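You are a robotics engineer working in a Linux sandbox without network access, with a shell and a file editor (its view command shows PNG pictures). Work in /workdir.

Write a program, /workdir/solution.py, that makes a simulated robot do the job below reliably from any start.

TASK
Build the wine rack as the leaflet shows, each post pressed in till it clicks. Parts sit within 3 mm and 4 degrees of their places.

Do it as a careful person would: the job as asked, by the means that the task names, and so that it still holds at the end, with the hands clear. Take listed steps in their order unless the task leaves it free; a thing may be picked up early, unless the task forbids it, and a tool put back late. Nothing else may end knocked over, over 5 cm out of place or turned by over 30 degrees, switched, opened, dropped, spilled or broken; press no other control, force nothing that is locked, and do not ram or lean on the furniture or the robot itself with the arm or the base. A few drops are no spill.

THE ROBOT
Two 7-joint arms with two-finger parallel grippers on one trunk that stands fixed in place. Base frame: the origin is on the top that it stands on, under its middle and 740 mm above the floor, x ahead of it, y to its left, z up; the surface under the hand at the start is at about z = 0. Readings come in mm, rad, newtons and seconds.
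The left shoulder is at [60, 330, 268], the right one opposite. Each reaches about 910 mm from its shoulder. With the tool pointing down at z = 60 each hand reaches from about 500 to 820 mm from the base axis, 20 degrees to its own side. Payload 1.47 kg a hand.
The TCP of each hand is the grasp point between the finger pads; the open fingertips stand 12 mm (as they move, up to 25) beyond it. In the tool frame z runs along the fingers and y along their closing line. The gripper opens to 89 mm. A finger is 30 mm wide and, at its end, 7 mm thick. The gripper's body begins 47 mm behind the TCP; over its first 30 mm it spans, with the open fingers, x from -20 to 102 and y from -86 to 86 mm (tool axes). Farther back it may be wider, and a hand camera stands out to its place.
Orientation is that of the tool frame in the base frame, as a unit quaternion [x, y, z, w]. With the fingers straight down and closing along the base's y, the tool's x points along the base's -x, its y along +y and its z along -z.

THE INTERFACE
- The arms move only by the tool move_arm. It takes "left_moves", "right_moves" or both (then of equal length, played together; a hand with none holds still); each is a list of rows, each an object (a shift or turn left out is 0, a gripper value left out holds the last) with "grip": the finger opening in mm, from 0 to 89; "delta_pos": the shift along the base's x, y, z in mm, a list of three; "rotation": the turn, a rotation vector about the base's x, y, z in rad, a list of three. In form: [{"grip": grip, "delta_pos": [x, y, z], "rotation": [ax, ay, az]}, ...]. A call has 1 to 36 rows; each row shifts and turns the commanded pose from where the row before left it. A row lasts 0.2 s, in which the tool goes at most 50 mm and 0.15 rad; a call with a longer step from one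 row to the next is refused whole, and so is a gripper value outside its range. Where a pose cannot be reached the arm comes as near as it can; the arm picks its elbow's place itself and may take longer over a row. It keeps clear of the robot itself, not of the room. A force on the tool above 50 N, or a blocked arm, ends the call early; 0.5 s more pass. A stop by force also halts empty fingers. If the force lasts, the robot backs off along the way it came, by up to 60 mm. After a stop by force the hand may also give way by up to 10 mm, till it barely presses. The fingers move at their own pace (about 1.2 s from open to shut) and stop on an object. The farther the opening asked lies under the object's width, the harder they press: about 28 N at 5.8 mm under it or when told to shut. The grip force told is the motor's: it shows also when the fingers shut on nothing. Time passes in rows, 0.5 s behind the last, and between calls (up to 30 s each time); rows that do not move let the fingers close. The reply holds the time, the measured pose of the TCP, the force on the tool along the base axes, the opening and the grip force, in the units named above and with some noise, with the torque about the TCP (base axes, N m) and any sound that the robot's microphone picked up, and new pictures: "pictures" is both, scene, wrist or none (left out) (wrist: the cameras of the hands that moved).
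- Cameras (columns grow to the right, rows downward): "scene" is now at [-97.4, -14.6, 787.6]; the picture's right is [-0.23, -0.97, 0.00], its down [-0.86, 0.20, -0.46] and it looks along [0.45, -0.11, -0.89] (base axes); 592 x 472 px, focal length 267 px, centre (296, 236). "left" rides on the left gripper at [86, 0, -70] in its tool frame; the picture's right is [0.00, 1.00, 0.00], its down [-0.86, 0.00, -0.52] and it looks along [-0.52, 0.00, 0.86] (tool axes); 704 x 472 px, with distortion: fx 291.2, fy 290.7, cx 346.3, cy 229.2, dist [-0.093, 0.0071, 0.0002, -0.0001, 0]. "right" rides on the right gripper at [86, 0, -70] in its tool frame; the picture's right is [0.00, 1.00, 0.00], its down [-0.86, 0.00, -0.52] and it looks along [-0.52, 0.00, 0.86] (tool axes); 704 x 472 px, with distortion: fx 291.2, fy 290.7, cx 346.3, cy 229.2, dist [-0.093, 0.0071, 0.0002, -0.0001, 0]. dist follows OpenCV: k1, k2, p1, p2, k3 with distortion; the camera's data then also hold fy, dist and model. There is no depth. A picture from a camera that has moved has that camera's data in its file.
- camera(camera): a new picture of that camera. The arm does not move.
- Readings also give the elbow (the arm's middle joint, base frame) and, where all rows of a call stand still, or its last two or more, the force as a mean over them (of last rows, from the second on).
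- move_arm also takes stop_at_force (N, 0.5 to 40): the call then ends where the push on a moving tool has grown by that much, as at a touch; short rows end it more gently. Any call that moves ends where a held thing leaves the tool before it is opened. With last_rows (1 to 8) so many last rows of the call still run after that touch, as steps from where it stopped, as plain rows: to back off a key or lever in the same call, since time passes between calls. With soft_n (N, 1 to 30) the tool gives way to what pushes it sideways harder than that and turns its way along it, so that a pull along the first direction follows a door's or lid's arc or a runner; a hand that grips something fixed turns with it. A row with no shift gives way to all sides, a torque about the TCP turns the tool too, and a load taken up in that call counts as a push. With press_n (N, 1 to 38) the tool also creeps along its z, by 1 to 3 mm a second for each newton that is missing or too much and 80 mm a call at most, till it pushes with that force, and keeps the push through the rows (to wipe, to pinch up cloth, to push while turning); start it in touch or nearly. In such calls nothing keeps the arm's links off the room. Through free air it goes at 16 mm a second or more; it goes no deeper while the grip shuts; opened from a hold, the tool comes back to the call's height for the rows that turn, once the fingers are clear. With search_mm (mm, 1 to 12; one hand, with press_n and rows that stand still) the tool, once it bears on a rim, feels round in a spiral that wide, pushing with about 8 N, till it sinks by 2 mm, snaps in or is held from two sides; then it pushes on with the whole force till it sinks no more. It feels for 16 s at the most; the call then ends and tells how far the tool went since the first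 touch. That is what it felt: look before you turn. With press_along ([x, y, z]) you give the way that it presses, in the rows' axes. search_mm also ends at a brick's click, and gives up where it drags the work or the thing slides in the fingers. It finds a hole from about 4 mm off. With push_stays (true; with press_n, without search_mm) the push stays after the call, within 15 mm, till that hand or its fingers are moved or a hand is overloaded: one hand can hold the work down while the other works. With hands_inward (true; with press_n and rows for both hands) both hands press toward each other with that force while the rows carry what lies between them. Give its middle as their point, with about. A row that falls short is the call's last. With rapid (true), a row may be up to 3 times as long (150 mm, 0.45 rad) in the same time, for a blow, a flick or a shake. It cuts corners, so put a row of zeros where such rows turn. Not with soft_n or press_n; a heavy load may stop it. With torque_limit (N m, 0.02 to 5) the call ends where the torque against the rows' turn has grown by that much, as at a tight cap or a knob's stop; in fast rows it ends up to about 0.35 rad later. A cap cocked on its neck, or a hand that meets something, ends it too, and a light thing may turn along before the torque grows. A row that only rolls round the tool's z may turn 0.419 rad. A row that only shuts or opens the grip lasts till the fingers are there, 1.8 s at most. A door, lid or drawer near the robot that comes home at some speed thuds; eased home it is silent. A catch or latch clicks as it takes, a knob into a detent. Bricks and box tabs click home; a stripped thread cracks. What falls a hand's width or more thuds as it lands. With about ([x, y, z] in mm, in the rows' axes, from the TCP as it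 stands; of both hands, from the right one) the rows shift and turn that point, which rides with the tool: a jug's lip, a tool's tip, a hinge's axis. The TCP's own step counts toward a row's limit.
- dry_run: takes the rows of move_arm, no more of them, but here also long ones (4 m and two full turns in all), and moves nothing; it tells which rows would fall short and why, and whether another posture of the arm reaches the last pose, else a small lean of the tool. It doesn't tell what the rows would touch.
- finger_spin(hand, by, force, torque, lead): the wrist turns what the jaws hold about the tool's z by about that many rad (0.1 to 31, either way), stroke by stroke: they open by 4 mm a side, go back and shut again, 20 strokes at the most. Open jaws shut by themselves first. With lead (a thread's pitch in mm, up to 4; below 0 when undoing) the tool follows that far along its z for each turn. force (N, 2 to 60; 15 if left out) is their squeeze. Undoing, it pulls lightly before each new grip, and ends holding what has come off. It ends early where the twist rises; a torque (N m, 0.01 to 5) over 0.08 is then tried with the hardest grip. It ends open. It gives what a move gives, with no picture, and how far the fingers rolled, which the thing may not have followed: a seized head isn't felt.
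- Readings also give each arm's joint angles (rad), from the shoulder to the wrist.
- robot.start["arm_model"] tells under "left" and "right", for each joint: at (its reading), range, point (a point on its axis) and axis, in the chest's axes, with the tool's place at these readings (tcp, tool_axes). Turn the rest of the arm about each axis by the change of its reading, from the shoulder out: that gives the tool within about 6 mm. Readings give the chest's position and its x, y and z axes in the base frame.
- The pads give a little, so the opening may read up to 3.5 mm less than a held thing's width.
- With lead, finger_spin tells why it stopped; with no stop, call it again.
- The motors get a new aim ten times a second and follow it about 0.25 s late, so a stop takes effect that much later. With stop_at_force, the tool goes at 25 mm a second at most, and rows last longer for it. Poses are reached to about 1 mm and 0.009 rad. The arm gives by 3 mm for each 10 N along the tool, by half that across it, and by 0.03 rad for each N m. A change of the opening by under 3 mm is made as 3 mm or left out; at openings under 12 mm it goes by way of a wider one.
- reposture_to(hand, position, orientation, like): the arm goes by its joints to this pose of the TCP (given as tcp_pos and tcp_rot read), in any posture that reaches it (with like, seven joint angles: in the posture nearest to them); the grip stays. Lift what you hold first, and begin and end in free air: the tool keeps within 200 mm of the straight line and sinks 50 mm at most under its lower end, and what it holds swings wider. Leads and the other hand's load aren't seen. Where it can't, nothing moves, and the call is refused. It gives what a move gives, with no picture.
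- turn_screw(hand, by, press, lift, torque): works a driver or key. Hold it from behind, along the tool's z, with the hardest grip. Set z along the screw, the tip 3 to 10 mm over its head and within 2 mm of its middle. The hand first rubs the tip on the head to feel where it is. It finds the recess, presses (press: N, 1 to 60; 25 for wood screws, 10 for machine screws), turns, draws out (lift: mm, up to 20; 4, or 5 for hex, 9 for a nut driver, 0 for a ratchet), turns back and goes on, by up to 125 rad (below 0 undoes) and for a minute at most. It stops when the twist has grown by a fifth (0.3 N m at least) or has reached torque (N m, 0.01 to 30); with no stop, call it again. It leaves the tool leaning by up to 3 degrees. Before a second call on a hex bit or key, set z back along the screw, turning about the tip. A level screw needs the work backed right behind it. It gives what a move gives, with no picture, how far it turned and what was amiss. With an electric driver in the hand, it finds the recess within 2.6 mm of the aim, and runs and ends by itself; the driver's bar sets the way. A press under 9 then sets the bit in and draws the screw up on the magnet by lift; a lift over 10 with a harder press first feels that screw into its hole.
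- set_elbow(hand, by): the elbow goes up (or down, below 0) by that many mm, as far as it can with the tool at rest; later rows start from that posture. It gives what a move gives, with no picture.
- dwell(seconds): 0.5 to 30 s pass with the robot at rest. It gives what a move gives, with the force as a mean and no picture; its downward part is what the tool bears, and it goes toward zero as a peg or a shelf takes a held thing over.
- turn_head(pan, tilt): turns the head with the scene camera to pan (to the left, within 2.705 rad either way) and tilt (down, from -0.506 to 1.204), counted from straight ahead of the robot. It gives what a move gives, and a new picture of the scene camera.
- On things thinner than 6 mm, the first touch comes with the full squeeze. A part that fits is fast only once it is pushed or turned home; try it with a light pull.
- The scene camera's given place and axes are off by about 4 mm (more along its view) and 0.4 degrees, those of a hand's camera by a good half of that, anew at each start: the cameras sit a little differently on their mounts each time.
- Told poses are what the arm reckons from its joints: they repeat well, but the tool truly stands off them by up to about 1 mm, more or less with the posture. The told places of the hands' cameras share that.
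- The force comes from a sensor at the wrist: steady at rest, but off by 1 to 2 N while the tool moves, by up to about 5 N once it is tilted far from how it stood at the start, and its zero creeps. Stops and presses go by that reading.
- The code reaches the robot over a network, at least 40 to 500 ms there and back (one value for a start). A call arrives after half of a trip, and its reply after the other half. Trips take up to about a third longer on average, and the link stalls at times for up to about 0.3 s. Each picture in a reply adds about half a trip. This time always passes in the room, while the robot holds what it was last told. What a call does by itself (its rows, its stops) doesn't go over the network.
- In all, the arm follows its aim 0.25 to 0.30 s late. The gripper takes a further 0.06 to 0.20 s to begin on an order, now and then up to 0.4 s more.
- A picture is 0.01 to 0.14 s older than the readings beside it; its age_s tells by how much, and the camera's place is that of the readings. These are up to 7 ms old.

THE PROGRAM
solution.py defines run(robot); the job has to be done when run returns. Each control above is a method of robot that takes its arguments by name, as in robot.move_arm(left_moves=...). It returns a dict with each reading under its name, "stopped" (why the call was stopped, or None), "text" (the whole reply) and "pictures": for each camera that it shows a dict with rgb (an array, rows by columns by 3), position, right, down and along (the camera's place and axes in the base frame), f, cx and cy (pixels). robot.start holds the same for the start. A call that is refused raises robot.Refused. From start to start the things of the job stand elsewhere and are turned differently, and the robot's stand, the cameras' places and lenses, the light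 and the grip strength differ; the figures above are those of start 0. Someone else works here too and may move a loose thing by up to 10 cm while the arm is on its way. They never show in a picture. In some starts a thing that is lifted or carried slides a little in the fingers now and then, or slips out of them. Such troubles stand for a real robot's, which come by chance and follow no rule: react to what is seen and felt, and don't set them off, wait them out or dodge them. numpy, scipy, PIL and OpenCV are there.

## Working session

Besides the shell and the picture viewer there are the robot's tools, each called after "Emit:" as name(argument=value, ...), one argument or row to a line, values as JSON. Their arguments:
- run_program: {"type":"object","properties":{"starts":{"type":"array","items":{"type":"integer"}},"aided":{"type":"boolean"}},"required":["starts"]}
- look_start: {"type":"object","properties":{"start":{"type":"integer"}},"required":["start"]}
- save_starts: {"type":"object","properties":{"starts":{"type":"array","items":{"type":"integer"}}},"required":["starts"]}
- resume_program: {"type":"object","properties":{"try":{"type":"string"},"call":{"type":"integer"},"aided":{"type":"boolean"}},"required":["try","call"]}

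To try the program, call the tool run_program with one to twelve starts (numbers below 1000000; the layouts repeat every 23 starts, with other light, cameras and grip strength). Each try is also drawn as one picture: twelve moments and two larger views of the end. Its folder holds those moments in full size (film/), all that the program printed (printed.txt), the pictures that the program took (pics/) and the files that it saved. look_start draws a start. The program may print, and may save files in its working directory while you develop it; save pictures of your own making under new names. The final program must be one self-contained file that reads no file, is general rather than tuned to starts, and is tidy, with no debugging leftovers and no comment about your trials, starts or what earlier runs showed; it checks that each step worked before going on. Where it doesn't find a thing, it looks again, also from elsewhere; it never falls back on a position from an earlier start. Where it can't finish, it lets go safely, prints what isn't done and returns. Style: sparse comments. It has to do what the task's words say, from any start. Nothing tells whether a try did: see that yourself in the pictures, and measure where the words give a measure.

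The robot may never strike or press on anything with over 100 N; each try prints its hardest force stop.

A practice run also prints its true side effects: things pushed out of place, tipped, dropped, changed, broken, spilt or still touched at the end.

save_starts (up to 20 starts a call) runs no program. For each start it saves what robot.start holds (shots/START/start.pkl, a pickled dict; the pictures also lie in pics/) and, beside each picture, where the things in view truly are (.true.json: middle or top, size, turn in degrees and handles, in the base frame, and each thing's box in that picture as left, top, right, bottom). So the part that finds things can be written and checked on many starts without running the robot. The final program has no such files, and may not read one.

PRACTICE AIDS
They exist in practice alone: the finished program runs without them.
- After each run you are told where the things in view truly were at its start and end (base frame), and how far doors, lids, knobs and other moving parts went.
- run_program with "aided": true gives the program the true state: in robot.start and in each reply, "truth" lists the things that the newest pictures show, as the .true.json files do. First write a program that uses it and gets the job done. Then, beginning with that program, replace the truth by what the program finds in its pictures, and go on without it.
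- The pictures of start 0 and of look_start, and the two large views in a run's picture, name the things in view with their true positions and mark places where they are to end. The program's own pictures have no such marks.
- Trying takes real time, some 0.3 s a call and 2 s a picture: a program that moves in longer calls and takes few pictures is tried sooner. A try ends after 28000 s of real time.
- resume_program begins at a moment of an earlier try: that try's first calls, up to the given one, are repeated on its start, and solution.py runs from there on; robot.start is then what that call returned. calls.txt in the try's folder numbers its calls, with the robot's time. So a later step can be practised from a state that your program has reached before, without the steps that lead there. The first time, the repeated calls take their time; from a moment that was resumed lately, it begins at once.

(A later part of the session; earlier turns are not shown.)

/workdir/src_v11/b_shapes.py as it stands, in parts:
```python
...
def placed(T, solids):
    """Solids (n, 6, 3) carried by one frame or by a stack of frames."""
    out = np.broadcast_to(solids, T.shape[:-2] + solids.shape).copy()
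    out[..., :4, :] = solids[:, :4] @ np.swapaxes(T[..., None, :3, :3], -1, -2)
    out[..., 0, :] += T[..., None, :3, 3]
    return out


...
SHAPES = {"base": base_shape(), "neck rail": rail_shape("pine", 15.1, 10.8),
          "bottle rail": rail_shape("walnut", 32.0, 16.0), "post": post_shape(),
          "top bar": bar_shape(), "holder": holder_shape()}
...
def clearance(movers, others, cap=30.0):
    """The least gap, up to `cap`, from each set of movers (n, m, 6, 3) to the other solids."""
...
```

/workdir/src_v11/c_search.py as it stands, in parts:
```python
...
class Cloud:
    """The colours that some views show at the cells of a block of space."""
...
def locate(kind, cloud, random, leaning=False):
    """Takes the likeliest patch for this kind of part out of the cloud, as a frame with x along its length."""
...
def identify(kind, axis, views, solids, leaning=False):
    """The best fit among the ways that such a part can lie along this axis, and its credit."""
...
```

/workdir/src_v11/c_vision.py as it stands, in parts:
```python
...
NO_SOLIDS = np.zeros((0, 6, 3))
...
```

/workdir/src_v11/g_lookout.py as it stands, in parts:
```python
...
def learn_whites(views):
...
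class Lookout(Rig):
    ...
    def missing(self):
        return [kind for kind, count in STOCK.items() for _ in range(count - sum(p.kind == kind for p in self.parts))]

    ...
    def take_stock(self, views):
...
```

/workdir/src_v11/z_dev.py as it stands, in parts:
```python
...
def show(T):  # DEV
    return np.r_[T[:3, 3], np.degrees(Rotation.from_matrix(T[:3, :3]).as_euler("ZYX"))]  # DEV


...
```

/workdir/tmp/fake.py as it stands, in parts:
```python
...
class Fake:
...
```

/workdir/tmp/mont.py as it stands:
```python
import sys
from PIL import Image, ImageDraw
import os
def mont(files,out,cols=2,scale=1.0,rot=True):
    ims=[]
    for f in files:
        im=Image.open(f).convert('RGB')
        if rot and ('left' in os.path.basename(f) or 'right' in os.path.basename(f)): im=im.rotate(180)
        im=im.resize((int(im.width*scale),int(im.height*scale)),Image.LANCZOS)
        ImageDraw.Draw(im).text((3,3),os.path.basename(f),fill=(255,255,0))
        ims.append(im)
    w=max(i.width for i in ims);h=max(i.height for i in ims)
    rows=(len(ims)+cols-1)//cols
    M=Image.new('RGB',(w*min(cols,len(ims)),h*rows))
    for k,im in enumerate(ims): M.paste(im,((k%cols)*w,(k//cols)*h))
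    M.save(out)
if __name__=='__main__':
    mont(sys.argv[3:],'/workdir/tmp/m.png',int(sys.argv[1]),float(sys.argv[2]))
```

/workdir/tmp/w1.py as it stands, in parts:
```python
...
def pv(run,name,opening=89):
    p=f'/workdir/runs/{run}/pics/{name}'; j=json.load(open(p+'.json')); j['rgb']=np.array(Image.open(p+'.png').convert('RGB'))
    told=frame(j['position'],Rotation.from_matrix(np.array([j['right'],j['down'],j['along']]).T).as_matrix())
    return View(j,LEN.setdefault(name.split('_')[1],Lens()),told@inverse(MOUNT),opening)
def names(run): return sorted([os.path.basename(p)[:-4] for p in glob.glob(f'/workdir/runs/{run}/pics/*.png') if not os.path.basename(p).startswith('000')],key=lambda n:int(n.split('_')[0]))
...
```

Emit:
run_program(
  starts=[265,266,267,268,269,270,271,272,273,274,275,276],
)

```text
start 265: the program ran to its end; ended at 896 s after 544 calls; force stops 0; side effects: none; picture: runs/046_start265/film.png
truly, at the start (base frame, mm): wine rack base middle [462.0, 7.0, 18.0], turned 2.0 degrees; neck rail middle [442.0, 142.0, 18.0], turned 175.0 degrees; bottle rail middle [365.0, -201.0, 18.0], turned -19.0 degrees; neck rail middle [486.0, 205.0, 18.0], turned -173.0 degrees; bottle rail middle [386.0, -329.0, 18.0], turned -8.0 degrees; neck rail middle [390.0, 275.0, 18.0], turned -178.0 degrees; bottle rail middle [176.0, -125.0, 18.0], turned 105.0 degrees; top bar middle [141.0, 54.0, 16.0], turned -68.0 degrees; rack post middle [245.0, 335.0, 51.0], turned -90.0 degrees; rack post middle [310.0, 335.0, 51.0], turned -90.0 degrees; rack post middle [245.0, -415.0, 51.0], turned -90.0 degrees; rack post middle [310.0, -415.0, 51.0], turned -90.0 degrees; rack post middle [375.0, 335.0, 51.0], turned -90.0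 degrees; rack post middle [440.0, 335.0, 51.0], turned -90.0 degrees; rack post middle [375.0, -415.0, 51.0], turned -90.0 degrees; rack post middle [440.0, -415.0, 51.0], turned -90.0 degrees
truly, at the end (base frame, mm): wine rack base middle [461.0, 7.0, 18.0], turned 2.0 degrees; neck rail middle [463.0, -58.0, 40.0], turned -178.0 degrees; bottle rail middle [459.0, 72.0, 40.0], turned 2.0 degrees; neck rail middle [463.0, -58.0, 142.0], turned -178.0 degrees; bottle rail middle [459.0, 72.0, 142.0], turned 2.0 degrees; neck rail middle [462.0, -58.0, 244.0], turned -178.0 degrees; bottle rail middle [459.0, 72.0, 244.0], turned -178.0 degrees; top bar middle [350.0, 3.0, 264.0], turned 2.0 degrees; top bar middle [571.0, 10.0, 264.0], turned -178.0 degrees; rack post middle [349.0, 68.0, 193.0], turned -50.0 degrees; rack post middle [573.0, -54.0, 91.0], turned -134.0 degrees; rack post middle [568.0, 76.0, 193.0], turned 131.0 degrees; rack post middle [573.0, -55.0, 193.0], turned -35.0 degrees; rack post middle [353.0, -62.0, 91.0], turned -144.0 degrees; rack post middle [349.0, 68.0, 91.0], turned -107.0 degrees; rack post middle [353.0, -62.0, 193.0], turned -55.0 degrees
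The wine rack is built.

start 266: the program ran to its end; ended at 828 s after 555 calls; force stops 0; side effects: none; picture: runs/046_start266/film.png
truly, at the start (base frame, mm): wine rack base middle [426.0, -10.0, 18.0], turned 84.0 degrees; neck rail middle [240.0, 445.0, 18.0], turned 36.0 degrees; bottle rail middle [343.0, -215.0, 18.0], turned -12.0 degrees; neck rail middle [439.0, 223.0, 18.0], turned 152.0 degrees; bottle rail middle [332.0, -298.0, 18.0], turned 4.0 degrees; neck rail middle [194.0, 32.0, 18.0], turned -50.0 degrees; bottle rail middle [357.0, -353.0, 18.0], turned -5.0 degrees; top bar middle [454.0, 464.0, 16.0], turned -112.0 degrees; top bar middle [327.0, -570.0, 11.0], turned 121.0 degrees; rack post middle [245.0, 335.0, 51.0], turned -90.0 degrees; rack post middle [310.0, 335.0, 51.0], turned -90.0 degrees; rack post middle [245.0, -415.0, 51.0], turned -90.0 degrees; rack post middle [310.0, -415.0, 51.0], turned -90.0 degrees; rack post middle [375.0, 335.0, 51.0], turned -90.0 degrees; rack post middle [440.0, 335.0, 51.0], turned -90.0 degrees; rack post middle [375.0, -415.0, 51.0], turned -90.0 degrees
truly, at the end (base frame, mm): wine rack base middle [426.0, -10.0, 18.0], turned 84.0 degrees; neck rail middle [490.0, -17.0, 142.0], turned 84.0 degrees; bottle rail middle [361.0, -3.0, 142.0], turned 84.0 degrees; neck rail middle [490.0, -17.0, 40.0], turned 84.0 degrees; bottle rail middle [361.0, -3.0, 40.0], turned 84.0 degrees; neck rail middle [490.0, -17.0, 244.0], turned -96.0 degrees; bottle rail middle [361.0, -3.0, 244.0], turned 84.0 degrees; top bar middle [437.0, 99.0, 264.0], turned -96.0 degrees; top bar middle [414.0, -119.0, 264.0], turned 84.0 degrees; rack post middle [373.0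, 106.0, 193.0], turned -72.0 degrees; rack post middle [373.0, 106.0, 91.0], turned -144.0 degrees; rack post middle [502.0, 93.0, 193.0], turned 67.0 degrees; rack post middle [349.0, -113.0, 193.0], turned -38.0 degrees; rack post middle [479.0, -126.0, 91.0], turned -127.0 degrees; rack post middle [502.0, 93.0, 91.0], turned -113.0 degrees; rack post middle [478.0, -126.0, 193.0], turned 38.0 degrees
The wine rack is built.

start 267: the program ran to its end; ended at 884 s after 558 calls; force stops 0; side effects: none; picture: runs/046_start267/film.png
truly, at the start (base frame, mm): wine rack base middle [339.0, 108.0, 18.0], turned -87.0 degrees; neck rail middle [138.0, 80.0, 18.0], turned -95.0 degrees; bottle rail middle [335.0, -65.0, 18.0], turned 1.0 degrees; neck rail middle [269.0, 344.0, 18.0], turned 23.0 degrees; bottle rail middle [520.0, -190.0, 18.0], turned 89.0 degrees; neck rail middle [341.0, 640.0, 18.0], turned 4.0 degrees; bottle rail middle [88.0, -168.0, 18.0], turned -153.0 degrees; top bar middle [343.0, 545.0, 20.0], turned -90.0 degrees; top bar middle [360.0, -435.0, 16.0], turned 48.0 degrees; rack post middle [245.0, 485.0, 51.0], turned -90.0 degrees; rack post middle [310.0, 485.0, 51.0], turned -90.0 degrees; rack post middle [245.0, -265.0, 51.0], turned -90.0 degrees; rack post middle [310.0, -265.0, 51.0], turned -90.0 degrees; rack post middle [375.0, 485.0, 51.0], turned -90.0 degrees; rack post middle [440.0, 485.0, 51.0], turned -90.0 degrees; rack post middle [375.0, -265.0, 51.0], turned -90.0 degrees
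truly, at the end (base frame, mm): wine rack base middle [338.0, 108.0, 18.0], turned -86.0 degrees; neck rail middle [403.0, 112.0, 40.0], turned -86.0 degrees; bottle rail middle [273.0, 104.0, 40.0], turned 94.0 degrees; neck rail middle [403.0, 111.0, 142.0], turned 94.0 degrees; bottle rail middle [273.0, 103.0, 142.0], turned 94.0 degrees; neck rail middle [403.0, 111.0, 244.0], turned -86.0 degrees; bottle rail middle [273.0, 103.0, 244.0], turned 94.0 degrees; top bar middle [345.0, -2.0, 264.0], turned 94.0 degrees; top bar middle [330.0, 217.0, 264.0], turned -86.0 degrees; rack post middle [266.0, 213.0, 193.0], turned -167.0 degrees; rack post middle [410.0, 2.0, 193.0], turned -129.0 degrees; rack post middle [266.0, 213.0, 91.0], turned -18.0 degrees; rack post middle [395.0, 221.0, 193.0], turned -132.0 degrees; rack post middle [280.0, -7.0, 193.0], turned -152.0 degrees; rack post middle [280.0, -6.0, 91.0], turned -47.0 degrees; rack post middle [410.0, 2.0, 91.0], turned -44.0 degrees
Setback: a neck rail is not where it was.
The wine rack is built.

start 268: the program ran to its end; ended at 830 s after 574 calls; force stops 0; side effects: none; picture: runs/046_start268/film.png
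truly, at the start (base frame, mm): wine rack base middle [347.0, 174.0, 18.0], turned 96.0 degrees; neck rail middle [145.0, 117.0, 18.0], turned -84.0 degrees; bottle rail middle [277.0, -52.0, 18.0], turned 3.0 degrees; neck rail middle [346.0, 375.0, 18.0], turned 1.0 degrees; bottle rail middle [254.0, -418.0, 18.0], turned -173.0 degrees; neck rail middle [279.0, 417.0, 18.0], turned 0.0 degrees; bottle rail middle [308.0, -149.0, 18.0], turned 178.0 degrees; top bar middle [385.0, 564.0, 20.0], turned 81.0 degrees; top bar middle [292.0, -325.0, 20.0], turned -90.0 degrees; rack post middle [260.0, 485.0, 51.0], turned -90.0 degrees; rack post middle [195.0, -265.0, 51.0], turned -90.0 degrees; rack post middle [260.0, -265.0, 51.0], turned -90.0 degrees; rack post middle [325.0, 485.0, 51.0], turned -90.0 degrees; rack post middle [390.0, 485.0, 51.0], turned -90.0 degrees; rack post middle [325.0, -265.0, 51.0], turned -90.0 degrees; rack post middle [390.0, -265.0, 51.0], turned -90.0 degrees
truly, at the end (base frame, mm): wine rack base middle [343.0, 175.0, 18.0], turned 95.0 degrees; neck rail middle [408.0, 181.0, 40.0], turned -85.0 degrees; bottle rail middle [278.0, 169.0, 40.0], turned -85.0 degrees; neck rail middle [408.0, 180.0, 142.0], turned -85.0 degrees; bottle rail middle [279.0, 169.0, 142.0], turned -85.0 degrees; neck rail middle [408.0, 180.0, 244.0], turned -85.0 degrees; bottle rail middle [279.0, 169.0, 244.0], turned -85.0 degrees; top bar middle [353.0, 65.0, 264.0], turned 95.0 degrees; top bar middle [334.0, 284.0, 264.0], turned -85.0 degrees; rack post middle [289.0, 60.0, 193.0], turned -179.0 degrees; rack post middle [269.0, 279.0, 193.0], turned -127.0 degrees; rack post middle [418.0, 71.0, 193.0], turned -22.0 degrees;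 rack post middle [418.0, 71.0, 91.0], turned -166.0 degrees; rack post middle [288.0, 59.0, 91.0], turned -160.0 degrees; rack post middle [268.0, 278.0, 91.0], turned -63.0 degrees; rack post middle [398.0, 290.0, 193.0], turned -35.0 degrees
Setback: a top bar is not where it was.
Setback: a top bar is not where it was.
Setback: the top bar didn't go in.
The wine rack is built.

start 269: the program ran to its end; ended at 733 s after 450 calls; force stops 0; side effects: none; picture: runs/046_start269/film.png
truly, at the start (base frame, mm): wine rack base middle [347.0, 60.0, 18.0], turned 110.0 degrees; neck rail middle [348.0, 256.0, 18.0], turned 1.0 degrees; bottle rail middle [350.0, -135.0, 18.0], turned 0.0 degrees; neck rail middle [398.0, 311.0, 18.0], turned -3.0 degrees; bottle rail middle [167.0, -190.0, 18.0], turned 0.0 degrees; neck rail middle [347.0, 368.0, 18.0], turned -6.0 degrees; bottle rail middle [327.0, -255.0, 18.0], turned -1.0 degrees; top bar middle [326.0, 588.0, 16.0], turned 82.0 degrees; top bar middle [314.0, -462.0, 16.0], turned -78.0 degrees; rack post middle [245.0, 435.0, 51.0], turned -90.0 degrees; rack post middle [310.0, 435.0, 51.0], turned -90.0 degrees; rack post middle [245.0, -315.0, 51.0], turned -90.0 degrees; rack post middle [310.0, -315.0, 51.0], turned -90.0 degrees; rack post middle [375.0, 435.0, 51.0], turned -90.0 degrees; rack post middle [440.0, 435.0, 51.0], turned -90.0 degrees; rack post middle [375.0, -315.0, 51.0], turned -90.0 degrees
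truly, at the end (base frame, mm): wine rack base middle [346.0, 60.0, 18.0], turned 109.0 degrees; neck rail middle [407.0, 82.0, 40.0], turned -71.0 degrees; bottle rail middle [284.0, 38.0, 40.0], turned -71.0 degrees; neck rail middle [407.0, 81.0, 142.0], turned 109.0 degrees; bottle rail middle [285.0, 38.0, 142.0], turned -71.0 degrees; neck rail middle [407.0, 81.0, 244.0], turned -70.0 degrees; bottle rail middle [284.0, 38.0, 244.0], turned 110.0 degrees; top bar middle [383.0, -45.0, 264.0], turned -70.0 degrees; top bar middle [309.0, 163.0, 264.0], turned 109.0 degrees; rack post middle [248.0, 142.0, 193.0], turned -165.0 degrees; rack post middle [248.0, 142.0, 91.0], turned -164.0 degrees; rack post middle [444.0, -22.0, 193.0], turned -57.0 degrees; rack post middle [371.0, 185.0, 91.0], turned -42.0 degrees; rack post middle [321.0, -66.0, 193.0], turned -120.0 degrees; rack post middle [371.0, 185.0, 193.0], turned -131.0 degrees; rack post middle [321.0, -65.0, 91.0], turned -74.0 degrees
Setback: a top bar is not where it was.
The wine rack is built.

start 270: the program ran to its end; ended at 893 s after 488 calls; force stops 0; side effects: none; picture: runs/046_start270/film.png
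truly, at the start (base frame, mm): wine rack base middle [290.0, 167.0, 18.0], turned -76.0 degrees; neck rail middle [356.0, 354.0, 18.0], turned 2.0 degrees; bottle rail middle [572.0, 206.0, 18.0], turned 142.0 degrees; neck rail middle [299.0, 459.0, 18.0], turned 1.0 degrees; bottle rail middle [382.0, -89.0, 18.0], turned 11.0 degrees; neck rail middle [324.0, 660.0, 18.0], turned 6.0 degrees; bottle rail middle [390.0, -361.0, 18.0], turned -23.0 degrees; top bar middle [358.0, 416.0, 16.0], turned 92.0 degrees; top bar middle [92.0, -107.0, 16.0], turned 174.0 degrees; rack post middle [245.0, 535.0, 51.0], turned -90.0 degrees; rack post middle [310.0, 535.0, 51.0], turned -90.0 degrees; rack post middle [245.0, -215.0, 51.0], turned -90.0 degrees; rack post middle [310.0, -215.0, 51.0], turned -90.0 degrees; rack post middle [375.0, 535.0, 51.0], turned -90.0 degrees; rack post middle [440.0, 535.0, 51.0], turned -90.0 degrees; rack post middle [375.0, -215.0, 51.0], turned -90.0 degrees
truly, at the end (base frame, mm): wine rack base middle [288.0, 168.0, 18.0], turned -75.0 degrees; neck rail middle [351.0, 184.0, 40.0], turned -75.0 degrees; bottle rail middle [225.0, 152.0, 142.0], turned 105.0 degrees; neck rail middle [351.0, 184.0, 142.0], turned -75.0 degrees; bottle rail middle [225.0, 151.0, 40.0], turned -75.0 degrees; neck rail middle [351.0, 184.0, 244.0], turned -75.0 degrees; bottle rail middle [224.0, 151.0, 244.0], turned 105.0 degrees; top bar middle [317.0, 62.0, 264.0], turned 104.0 degrees; top bar middle [258.0, 273.0, 264.0], turned -75.0 degrees; rack post middle [253.0, 45.0, 91.0], turned 171.0 degrees; rack post middle [322.0, 290.0, 91.0], turned -125.0 degrees; rack post middle [196.0, 258.0, 193.0], turned -35.0 degrees; rack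 post middle [322.0, 290.0, 193.0], turned -46.0 degrees; rack post middle [379.0, 78.0, 91.0], turned -78.0 degrees; rack post middle [196.0, 258.0, 91.0], turned -143.0 degrees; rack post middle [253.0, 46.0, 193.0], turned -67.0 degrees
Setback: the bottle rail slipped out of the left hand.
Setback: the neck rail slipped out of the left hand.
The wine rack is built.

start 271: the program ran to its end; ended at 741 s after 522 calls; force stops 0; side effects: none; picture: runs/046_start271/film.png
truly, at the start (base frame, mm): wine rack base middle [299.0, -133.0, 18.0], turned -178.0 degrees; neck rail middle [561.0, 232.0, 18.0], turned 68.0 degrees; bottle rail middle [289.0, -310.0, 18.0], turned 177.0 degrees; neck rail middle [306.0, 156.0, 18.0], turned -9.0 degrees; bottle rail middle [355.0, -373.0, 18.0], turned -178.0 degrees; neck rail middle [212.0, 74.0, 18.0], turned 9.0 degrees; bottle rail middle [144.0, -460.0, 18.0], turned -173.0 degrees; top bar middle [552.0, 29.0, 16.0], turned -54.0 degrees; top bar middle [229.0, -654.0, 16.0], turned 116.0 degrees; rack post middle [245.0, 235.0, 51.0], turned -90.0 degrees; rack post middle [310.0, 235.0, 51.0], turned -90.0 degrees; rack post middle [245.0, -515.0, 51.0], turned -90.0 degrees; rack post middle [310.0, -515.0, 51.0], turned -90.0 degrees; rack post middle [375.0, 235.0, 51.0], turned -90.0 degrees; rack post middle [440.0, 235.0, 51.0], turned -90.0 degrees; rack post middle [375.0, -515.0, 51.0], turned -90.0 degrees
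truly, at the end (base frame, mm): wine rack base middle [299.0, -133.0, 18.0], turned -178.0 degrees; neck rail middle [301.0, -198.0, 40.0], turned 2.0 degrees; bottle rail middle [297.0, -68.0, 142.0], turned -178.0 degrees; neck rail middle [301.0, -198.0, 142.0], turned 2.0 degrees; bottle rail middle [297.0, -68.0, 40.0], turned -178.0 degrees; neck rail middle [302.0, -198.0, 244.0], turned -178.0 degrees; bottle rail middle [297.0, -68.0, 244.0], turned 2.0 degrees; top bar middle [409.0, -129.0, 264.0], turned 2.0 degrees; top bar middle [189.0, -137.0, 264.0], turned -178.0 degrees; rack post middle [407.0, -64.0, 193.0], turned -132.0 degrees; rack post middle [191.0, -202.0, 91.0], turned 175.0 degrees; rack post middle [187.0, -72.0, 91.0], turned -84.0 degrees; rack post middle [411.0, -194.0, 193.0], turned -17.0 degrees; rack post middle [411.0, -193.0, 91.0], turned -121.0 degrees; rack post middle [407.0, -64.0, 91.0], turned -128.0 degrees; rack post middle [187.0, -71.0, 193.0], turned -22.0 degrees
The wine rack is built.

start 272: the program ran to its end; ended at 733 s after 454 calls; force stops 0; side effects: none; picture: runs/046_start272/film.png
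truly, at the start (base frame, mm): wine rack base middle [309.0, 63.0, 18.0], turned 174.0 degrees; neck rail middle [511.0, 229.0, 18.0], turned -1.0 degrees; bottle rail middle [301.0, -96.0, 18.0], turned 12.0 degrees; neck rail middle [194.0, 231.0, 18.0], turned -2.0 degrees; bottle rail middle [199.0, -195.0, 18.0], turned 0.0 degrees; neck rail middle [400.0, 338.0, 18.0], turned 21.0 degrees; bottle rail middle [295.0, -242.0, 18.0], turned 0.0 degrees; top bar middle [293.0, 495.0, 20.0], turned -90.0 degrees; top bar middle [280.0, -458.0, 18.0], turned 147.0 degrees; rack post middle [195.0, 435.0, 51.0], turned -90.0 degrees; rack post middle [260.0, 435.0, 51.0], turned -90.0 degrees; rack post middle [195.0, -315.0, 51.0], turned -90.0 degrees; rack post middle [260.0, -315.0, 51.0], turned -90.0 degrees; rack post middle [325.0, 435.0, 51.0], turned -90.0 degrees; rack post middle [390.0, 435.0, 51.0], turned -90.0 degrees; rack post middle [325.0, -315.0, 51.0], turned -90.0 degrees
truly, at the end (base frame, mm): wine rack base middle [309.0, 63.0, 18.0], turned 174.0 degrees; neck rail middle [317.0, 128.0, 142.0], turned -6.0 degrees; bottle rail middle [303.0, -2.0, 40.0], turned -6.0 degrees; neck rail middle [317.0, 127.0, 40.0], turned -6.0 degrees; bottle rail middle [303.0, -2.0, 142.0], turned -6.0 degrees; neck rail middle [317.0, 128.0, 244.0], turned -6.0 degrees; bottle rail middle [303.0, -2.0, 244.0], turned -6.0 degrees; top bar middle [419.0, 52.0, 264.0], turned 174.0 degrees; top bar middle [201.0, 74.0, 264.0], turned -6.0 degrees; rack post middle [194.0, 9.0, 193.0], turned 178.0 degrees; rack post middle [208.0, 139.0, 193.0], turned -128.0 degrees; rack post middle [207.0, 139.0, 91.0], turned -54.0 degrees; rack post middle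 [193.0, 10.0, 91.0], turned -121.0 degrees; rack post middle [426.0, 117.0, 193.0], turned -99.0 degrees; rack post middle [412.0, -13.0, 91.0], turned -58.0 degrees; rack post middle [426.0, 116.0, 91.0], turned -41.0 degrees
Setback: a bottle rail is not where it was.
The wine rack is built.

start 273: the program ran to its end; ended at 686 s after 433 calls; force stops 0; side effects: none; picture: runs/046_start273/film.png
truly, at the start (base frame, mm): wine rack base middle [293.0, -19.0, 18.0], turned -38.0 degrees; neck rail middle [532.0, 110.0, 18.0], turned 92.0 degrees; bottle rail middle [360.0, -222.0, 18.0], turned 0.0 degrees; neck rail middle [232.0, 224.0, 18.0], turned -1.0 degrees; bottle rail middle [334.0, -275.0, 18.0], turned 6.0 degrees; neck rail middle [374.0, 279.0, 18.0], turned 0.0 degrees; bottle rail middle [292.0, -340.0, 18.0], turned 5.0 degrees; top bar middle [343.0, 395.0, 20.0], turned -90.0 degrees; top bar middle [278.0, -577.0, 16.0], turned 76.0 degrees; rack post middle [245.0, 335.0, 51.0], turned -90.0 degrees; rack post middle [310.0, 335.0, 51.0], turned -90.0 degrees; rack post middle [245.0, -415.0, 51.0], turned -90.0 degrees; rack post middle [310.0, -415.0, 51.0], turned -90.0 degrees; rack post middle [375.0, 335.0, 51.0], turned -90.0 degrees; rack post middle [440.0, 335.0, 51.0], turned -90.0 degrees; rack post middle [375.0, -415.0, 51.0], turned -90.0 degrees
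truly, at the end (base frame, mm): wine rack base middle [293.0, -19.0, 18.0], turned -38.0 degrees; neck rail middle [334.0, 33.0, 142.0], turned 142.0 degrees; bottle rail middle [254.0, -70.0, 40.0], turned -38.0 degrees; neck rail middle [333.0, 33.0, 40.0], turned -38.0 degrees; bottle rail middle [254.0, -70.0, 142.0], turned -38.0 degrees; neck rail middle [334.0, 32.0, 244.0], turned -38.0 degrees; bottle rail middle [254.0, -70.0, 244.0], turned 142.0 degrees; top bar middle [207.0, 49.0, 264.0], turned 142.0 degrees; top bar middle [380.0, -87.0, 264.0], turned 142.0 degrees; rack post middle [167.0, -3.0, 91.0], turned -148.0 degrees; rack post middle [246.0, 100.0, 91.0], turned 175.0 degrees; rack post middle [167.0, -3.0, 193.0], turned -41.0 degrees; rack post middle [247.0, 100.0, 193.0], turned 135.0 degrees; rack post middle [420.0, -35.0, 91.0], turned -120.0 degrees; rack post middle [341.0, -137.0, 91.0], turned -140.0 degrees; rack post middle [341.0, -137.0, 193.0], turned -49.0 degrees
The wine rack is built.

start 274: the program ran to its end; ended at 668 s after 479 calls; force stops 0; side effects: none; picture: runs/046_start274/film.png
truly, at the start (base frame, mm): wine rack base middle [390.0, -133.0, 18.0], turned 66.0 degrees; neck rail middle [350.0, 55.0, 18.0], turned 0.0 degrees; bottle rail middle [515.0, -453.0, 18.0], turned 94.0 degrees; neck rail middle [126.0, 64.0, 18.0], turned 80.0 degrees; bottle rail middle [285.0, -415.0, 18.0], turned -15.0 degrees; neck rail middle [358.0, 171.0, 18.0], turned 1.0 degrees; bottle rail middle [327.0, -660.0, 18.0], turned 9.0 degrees; top bar middle [368.0, 110.0, 16.0], turned 77.0 degrees; top bar middle [343.0, -575.0, 20.0], turned -90.0 degrees; rack post middle [245.0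, 235.0, 51.0], turned -90.0 degrees; rack post middle [310.0, 235.0, 51.0], turned -90.0 degrees; rack post middle [245.0, -515.0, 51.0], turned -90.0 degrees; rack post middle [375.0, 235.0, 51.0], turned -90.0 degrees; rack post middle [440.0, 235.0, 51.0], turned -90.0 degrees; rack post middle [440.0, -515.0, 51.0], turned -90.0 degrees; leaflet middle [654.0, -440.0, 133.0], turned -90.0 degrees
truly, at the end (base frame, mm): wine rack base middle [390.0, -132.0, 18.0], turned 66.0 degrees; neck rail middle [449.0, -158.0, 40.0], turned -114.0 degrees; bottle rail middle [331.0, -106.0, 40.0], turned -114.0 degrees; neck rail middle [449.0, -158.0, 142.0], turned 66.0 degrees; bottle rail middle [331.0, -105.0, 142.0], turned 66.0 degrees; neck rail middle [449.0, -158.0, 244.0], turned -114.0 degrees; bottle rail middle [331.0, -105.0, 244.0], turned 66.0 degrees; top bar middle [345.0, -232.0, 264.0], turned 66.0 degrees; top bar middle [434.0, -31.0, 264.0], turned 66.0 degrees; rack post middle [405.0, -259.0, 91.0], turned -152.0 degrees; rack post middle [375.0, -5.0, 91.0], turned -118.0 degrees; rack post middle [376.0, -5.0, 193.0], turned 13.0 degrees; rack post middle [494.0, -57.0, 193.0], turned -25.0 degrees; rack post middle [286.0, -206.0, 91.0], turned -146.0 degrees; rack post middle [286.0, -206.0, 193.0], turned -21.0 degrees; leaflet middle [654.0, -440.0, 133.0], turned -90.0 degrees
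Setback: a bottle rail is not where it was.
Setback: the top bar slipped out of the right hand.
The wine rack is built.

start 275: the program ran to its end; ended at 1050 s after 536 calls; force stops 0; side effects: none; picture: runs/046_start275/film.png
truly, at the start (base frame, mm): wine rack base middle [246.0, 50.0, 18.0], turned -139.0 degrees; neck rail middle [178.0, 351.0, 18.0], turned -94.0 degrees; bottle rail middle [444.0, 52.0, 18.0], turned 86.0 degrees; neck rail middle [467.0, 256.0, 18.0], turned 0.0 degrees; bottle rail middle [351.0, -150.0, 18.0], turned -1.0 degrees; neck rail middle [560.0, 491.0, 18.0], turned -113.0 degrees; bottle rail middle [317.0, -214.0, 18.0], turned -1.0 degrees; top bar middle [227.0, 633.0, 16.0], turned 112.0 degrees; top bar middle [493.0, -319.0, 16.0], turned -9.0 degrees; rack post middle [245.0, 485.0, 51.0], turned -90.0 degrees; rack post middle [310.0, 485.0, 51.0], turned -90.0 degrees; rack post middle [245.0, -265.0, 51.0], turned -90.0 degrees; rack post middle [310.0, -265.0, 51.0], turned -90.0 degrees; rack post middle [375.0, 485.0, 51.0], turned -90.0 degrees; rack post middle [440.0, 485.0, 51.0], turned -90.0 degrees; rack post middle [375.0, -265.0, 51.0], turned -90.0 degrees
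truly, at the end (base frame, mm): 
Setback: the top bar slipped out of the right hand.
Setback: no top bar can be reached.
Setback: no top bar can be reached.
Setback: no top bar can be reached.
Setback: no top bar can be reached.
Setback: no top bar can be reached.
Setback: no top bar can be reached.
Setback: no top bar can be reached.
Setback: no top bar can be reached.
Setback: no top bar can be reached.
Setback: no top bar can be reached.
Setback: no top bar can be reached.
Not done, as no top bar can be reached. Still to be put in: 1 x top bar

start 276: the program ran to its end; ended at 712 s after 455 calls; force stops 0; side effects: none; picture: runs/046_start276/film.png
truly, at the start (base frame, mm): wine rack base middle [338.0, -184.0, 18.0], turned 58.0 degrees; neck rail middle [314.0, 33.0, 18.0], turned -2.0 degrees; bottle rail middle [301.0, -393.0, 18.0], turned -1.0 degrees; neck rail middle [92.0, 71.0, 18.0], turned -97.0 degrees; bottle rail middle [182.0, -448.0, 18.0], turned 4.0 degrees; neck rail middle [495.0, 118.0, 18.0], turned -3.0 degrees; bottle rail middle [328.0, -506.0, 18.0], turned 3.0 degrees; top bar middle [279.0, 330.0, 11.0], turned -41.0 degrees; top bar middle [294.0, -710.0, 16.0], turned 132.0 degrees; rack post middle [195.0, 185.0, 51.0], turned -90.0 degrees; rack post middle [260.0, 185.0, 51.0], turned -90.0 degrees; rack post middle [195.0, -565.0, 51.0], turned -90.0 degrees; rack post middle [260.0, -565.0, 51.0], turned -90.0 degrees; rack post middle [325.0, 185.0, 51.0], turned -90.0 degrees; rack post middle [390.0, 185.0, 51.0], turned -90.0 degrees; rack post middle [325.0, -565.0, 51.0], turned -90.0 degrees
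truly, at the end (base frame, mm): wine rack base middle [339.0, -185.0, 18.0], turned 58.0 degrees; neck rail middle [394.0, -219.0, 40.0], turned -122.0 degrees; bottle rail middle [283.0, -151.0, 40.0], turned 58.0 degrees; neck rail middle [394.0, -219.0, 142.0], turned -122.0 degrees; bottle rail middle [283.0, -150.0, 142.0], turned 58.0 degrees; neck rail middle [395.0, -219.0, 244.0], turned -121.0 degrees; bottle rail middle [283.0, -150.0, 244.0], turned 58.0 degrees; top bar middle [396.0, -91.0, 264.0], turned 58.0 degrees; top bar middle [281.0, -278.0, 264.0], turned -121.0 degrees; rack post middle [452.0, -125.0, 193.0], turned -144.0 degrees; rack post middle [341.0, -57.0, 193.0], turned -117.0 degrees; rack post middle [225.0, -244.0, 193.0], turned 2.0 degrees; rack post middle [337.0, -313.0, 193.0], turned -53.0 degrees; rack post middle [452.0, -126.0, 91.0], turned -103.0 degrees; rack post middle [225.0, -245.0, 91.0], turned -135.0 degrees; rack post middle [341.0, -58.0, 91.0], turned -40.0 degrees
The wine rack is built.
```

```bash
cd /workdir; ls runs/046_start275/pics/*.png | xargs -n1 basename | tail -62 | tr '\n' ' '; python tmp/mont.py 3 0.75 $(ls runs/046_start275/pics/*.png | tail -6)
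```

```text
369_left.png 374_left.png 379_left.png 381_left.png 386_left.png 391_left.png 393_left.png 398_left.png 403_left.png 405_left.png 413_left.png 436_right.png 438_right.png 445_right.png 452_left.png 454_left.png 456_left.png 458_left.png 464_right.png 467_right.png 469_right.png 471_right.png 475_right.png 479_right.png 481_right.png 483_right.png 487_right.png 490_right.png 492_right.png 494_right.png 499_right.png 502_right.png 504_right.png 506_right.png 510_right.png 513_right.png 515_right.png 518_right.png 522_right.png 525_right.png 527_right.png 529_right.png 533_right.png 537_right.png 539_right.png 541_right.png 545_right.png 548_right.png 550_right.png 552_right.png 557_right.png 560_right.png 562_right.png 564_right.png 568_right.png 571_right.png 573_right.png 575_right.png 580_right.png 583_right.png 585_right.png 587_right.png 
```

View /workdir/tmp/m.png

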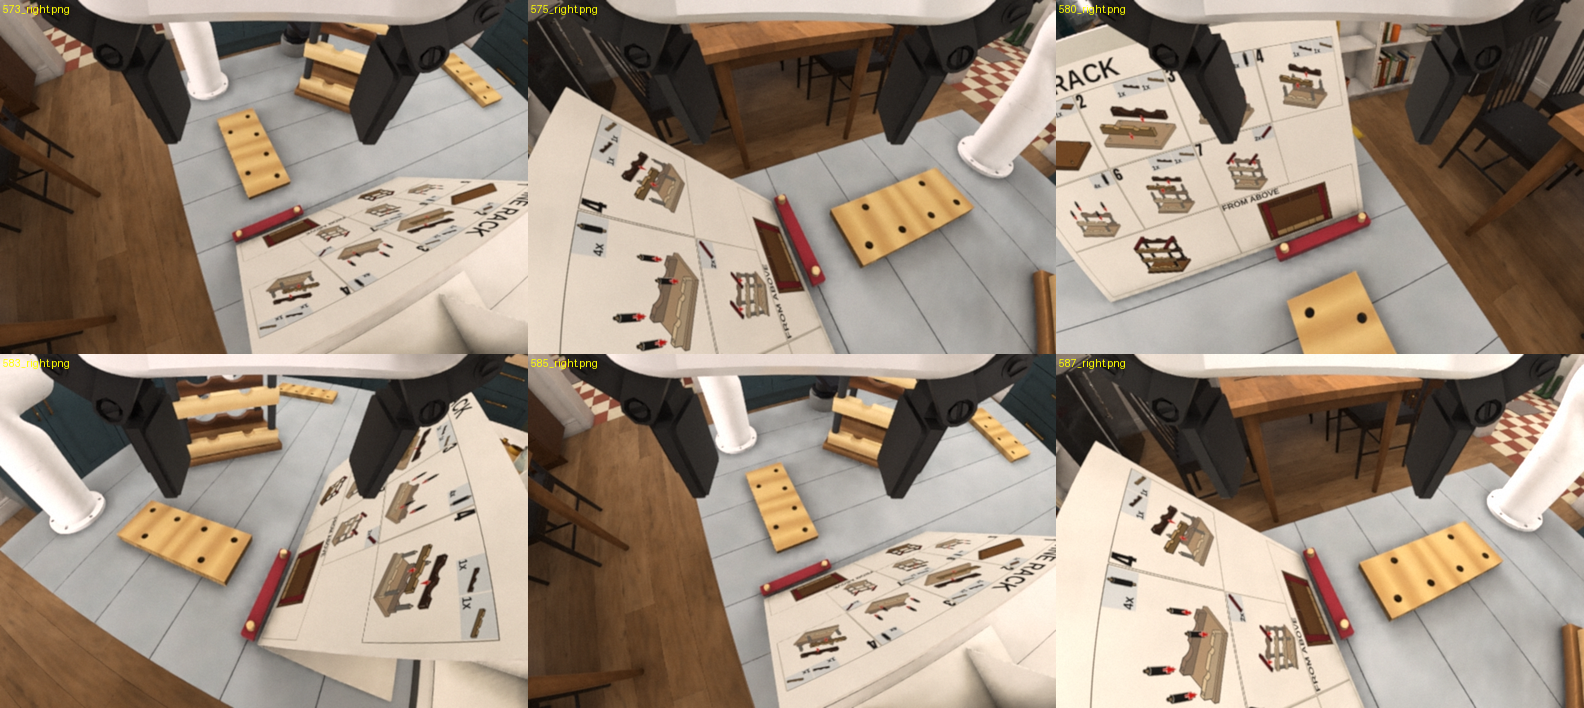

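```bash
cd /workdir; grep -n "scenery" src/*.py | cut -c1-190; grep -n "def find_scenery\|def leaflet\|def find_leaflet" -A42 src/c_search.py | cut -d- -f2- | head -90; grep -n "def off_base" -A8 src/g_lookout.py; grep -n "def take_stock" -A26 src/g_lookout.py
```

```text
src/f_rig.py:18:        self.parts, self.scenery = [], UNSURVEYED
src/f_rig.py:41:        return np.concatenate([self.solids(without), self.scenery, POLE, slab_below(0), self.other(arm).berth(parked)])
src/f_rig.py:117:        groups = [np.concatenate([self.solids(), self.scenery, POLE, slab_below(0)]), self.other(arm).berth(), slab_below(FLOOR)]
src/g_lookout.py:136:        self.scenery = np.concatenate([leaflet_solids(leaflet, views, self.screens()), [beyond]])
src/g_lookout.py:161:        known = np.concatenate([self.solids(), self.scenery[:-1]])
src/h_plan.py:122:        others, (low, high) = np.concatenate([self.solids([part]), self.scenery, POLE]), self.table
src/i_build.py:235:        room = clearance(placed(poses, part.shape.solids), np.concatenate([self.solids(), self.scenery]), 60)
197:def find_leaflet(ground, table, random):
    """The rough pose of the leaflet's board, which leans back from its foot, or None."""
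    ground.labels[:, ground.points[:, 0] > table[1, 0] - 10] = OTHER
    across = np.linspace(-205, 205, 15)
    core = np.concatenate([lattice([0, 8], across, [0]), lattice([40, 80], [-205, 205], [0])])
    halo = np.concatenate([lattice([-14], across, [0]), lattice([0, 40, 80], [-225, 225], [0])])
    turns = Rotation.from_rotvec(np.outer(np.linspace(-0.8, 0.8, 33), EZ)).as_matrix()
    foot, score = ground.best_place("cream", core, halo, turns, (0, 0), random)
    report("   leaflet", show(foot), score)  # DEV
    return foot @ frame(-7 * EX) @ turn(EY, 0.5) if score > 0.15 else None


209:def leaflet_solids(pose, views=(), screens=NO_SOLIDS):
    """The space that the leaflet takes up, with a margin that is slim if the views show its edges well."""
    if pose is None:
        return NO_SOLIDS
    fit = Fit(LEAFLET, pose, views, screens, stiffness([20, 20, 0.1], [0.002, 0.02, 0.1]), WIDE_REACH)
    report("   leaflet", show(fit.pose), fit.support)  # DEV
    pose, margin = (fit.pose, [2, 8, 0]) if fit.support > 0.55 else (pose, [8, 14, 0])
    return placed(pose, grown(LEAFLET.solids, margin))
57:    def off_base(self, points):
58-        """How far outside the base's outline each point lies."""
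59-        return (np.abs(apply(inverse(self.rack[0].pose), points)[..., :2]) - SHAPES["base"].half[:2]).max(-1)
60-
61-    def on_rack(self, part):
62-        return part.position[2] > self.rack[0].position[2] + 8 and self.off_base(part.position) < 0
63-
64-    def missing(self):
65-        return [kind for kind, count in STOCK.items() for _ in range(count - sum(p.kind == kind for p in self.parts))]
104:    def take_stock(self, views):
105-        learn_whites(views)
106-        ground = Cloud(views, [-150, -950, 0], [950, 950, 0])
107-        self.table = find_table(ground)
108-        leaflet = find_leaflet(ground, self.table, self.random)
109-        cloud = Cloud(views, [*self.table[0], 10], [*self.table[1], 25], leaflet_solids(leaflet), self.table)
110-        self.parts, axes = [], {}
111-        for kind in self.missing()[:-STOCK["post"]]:
112-            axis = locate(kind, cloud, self.random)
113-            if axis is None:
114-                continue
115-            fit, _ = identify(kind, axis, views, self.screens())
116-            if kind == "holder":
117-                self.parts += stocked_holder(fit.pose, views)
118-            else:
119-                self.parts.append(Part(kind, fit.pose, fit.prior))
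120-                axes[self.parts[-1]] = axis
121-        calibrate(self.parts, views, self.screens)
122-        for part in list(self.parts):
123-            if part in axes:
124-                fit, score = identify(part.kind, axes[part], views, self.screens(part))
125-            else:
126-                near = best_views(views, part.pose, self.screens(part))
127-                fit = Fit(part.shape, part.pose, near, self.screens(part))
128-                score = credit(part.shape, fit, near, self.screens(part))
129-            part.pose, part.prior = fit.pose, fit.prior
130-            part.score = score  # DEV
```

```bash
cd /workdir/tmp; export OMP_NUM_THREADS=1 OPENBLAS_NUM_THREADS=1; grep -n "^LEAFLET" -A4 ../src/*.py | cut -c1-200; sed -n 131,215p ../src/g_lookout.py | grep -v DEV; cat > w2.py <<'EOF'
from w1 import *
run='046_start275'; VERB[0]=False
V=[pv(run,n) for n in names(run)[:12]]
L=Lookout(Fake(275%23)); L.take_stock(V); print(L.missing()); print(L.scenery[:,0],L.scenery[:,4],L.table)
W=[pv(run,n) for n in names(run)[-4:]]; learn_whites(V+W)
c=Cloud(W,[400,-500,10],[650,-150,25],L.scenery[:-1],L.table); ax=locate('top bar',c,L.random); fit,sc=identify('top bar',ax,W,NO_SOLIDS); print(show(fit.pose),sc)
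print(clearance(placed(fit.pose,SHAPES['top bar'].solids)[None],L.scenery))
pickle.dump(([(p.kind,p.pose) for p in L.parts],L.table,L.scenery,fit.pose),open('w275.pkl','wb'))
EOF
python w2.py
```

```text
../src/b_shapes.py:182:LEAFLET = leaflet_shape()
../src/b_shapes.py-183-SHAPES = {"base": base_shape(), "neck rail": rail_shape("pine", 15.1, 10.8),
../src/b_shapes.py-184-          "bottle rail": rail_shape("walnut", 32.0, 16.0), "post": post_shape(),
../src/b_shapes.py-185-          "top bar": bar_shape(), "holder": holder_shape()}
../src/b_shapes.py-186-
            if score < CERTAIN and part.kind != "holder":
                self.lose(part)
        calibrate(self.parts, views, self.screens)
        self.rack = {0: part for part in self.parts if part.kind == "base"}
        beyond = span((self.table[1, 0], 1500), (-1500, 1500), (0, 330))
        self.scenery = np.concatenate([leaflet_solids(leaflet, views, self.screens()), [beyond]])

    def search(self):
        """Looks for what is missing: where it was last known to be, then all over the table."""
        if self.rack and self.rack_in_doubt:
            self.search_round(self.rack[0].position)
        while self.missing() and self.clues:
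            self.search_round(self.clues.pop(0))
        self.clues = []
        if self.missing():
            self.review(self.tour(STATIONS + MORE_STATIONS), *self.table, 85)

    def search_round(self, spot):
        low, high = np.maximum(spot[:2] - 240, self.table[0]), np.minimum(spot[:2] + 240, self.table[1])
        self.review(self.views_round(spot), low, high, 80 + max([30] + [part.position[2] for part in self.rack.values()]))

    def review(self, views, low, high, top):
        """Checks the known parts between two corners, and takes in what else lies there."""
        if not views:
            return
        if self.rack:
            self.rack_in_doubt = not (self.follow_rack(best_views(views, self.rack[0].pose, NO_SOLIDS)) or self.find_rack(views))
        for part in self.loose():
            if (part.position[:2] > low).all() and (part.position[:2] < high).all() and not self.confirm(part, views):
                self.lose(part)
        known = np.concatenate([self.solids(), self.scenery[:-1]])
        cloud = Cloud(views, [*low, 5], [*high, top], known, self.table)
        for part in self.parts:
            if part.kind in self.missing():
                cloud.discount(views, part)
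        for kind in self.missing():
            for axis, needed in guesses(kind, cloud, self.random):
                fit, score = identify(kind, axis, views, self.screens(), leaning=True)
                if score > (CERTAIN if self.clues else needed) and sunk(SHAPES[kind], fit.pose, self.solids()) < 6:
                    self.take_in(kind, fit)
                    break

    def take_in(self, kind, fit):
        """Adds a part that has turned up, as the nearest lost one of its kind if there is one."""
        part = min((part for part in self.lost if part.kind == kind),
                   key=lambda part: gap_between(part.pose, fit.pose)[0], default=Part(kind, fit.pose))
        part.pose, part.prior = fit.pose, fit.prior
        self.lost = [other for other in self.lost if other is not part]
        self.parts.append(part)
        if kind == "base":
            self.rack = {0: part}

    def confirm(self, part, views):
        """Refines a loose part's pose; False if the views ought to show it and don't."""
        screens = self.screens(part)
        views = best_views(views, part.pose, screens)
        fit = unmoved = Fit(part.shape, part.pose, views, screens, part.prior + UNMOVED * (len(views) == 1))
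        if fit.seen < 40:
            return True
        bonus = 0 if slid_by(part.shape, fit.pose, views, screens) else 0.1
        if fit.support < 0.75 or not bonus:
            fit = max(unmoved, fit_sliding(part.shape, part.pose, views, screens, part.prior),
                      key=lambda fit: fit.support + bonus * (fit is unmoved) - 0.04 * max(sunk(part.shape, fit.pose, screens) - 3, 0))
        score = credit(part.shape, fit, views, screens)
        if turned_over(part.kind, fit, views, screens).evidence > fit.evidence + (15 if part.kind in RAILS else 8):
            return False
        if score > LIKELY:
            shift, spin = step_between(part.pose, fit.pose)
            roll = part.pose[:3, 2] * (part.pose[:3, 2] @ spin) * (part.kind == "post")
            part.pose = twisted(part.pose, np.r_[shift, spin - roll])
        return score > LIKELY

    def follow_rack(self, views, start=None):
        """Moves what is built, as one piece, to where the views show it; False if they don't."""
        origin, built = self.rack[0].pose, list(self.rack.values())
        shape = joined([part.shape for part in built], [inverse(origin) @ part.pose for part in built])
        guess = resting_poses("base", origin if start is None else start)[0]
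        fit = Fit(shape, guess, views, self.screens(*built), UPRIGHT, (4.0, 2.0, 1.0))
        if fit.support < CERTAIN:
            wider = Fit(shape, guess, views, self.screens(*built), UPRIGHT, (14.0, *WIDE_REACH))
            fit = max(fit, wider, key=lambda fit: fit.support)
        if fit.seen < 40:
[]
[[ 775.42 -196.95   63.04]
 [1137.5     0.    165.  ]] [[ 167.   219.   160. ]
 [ 362.5 1500.   165. ]] [[ -45. -495.]
 [ 775.  710.]]
[ 535.37 -325.32   13.89   90.47   -0.15  178.35] 0.7619114847086531
[4.99]
```

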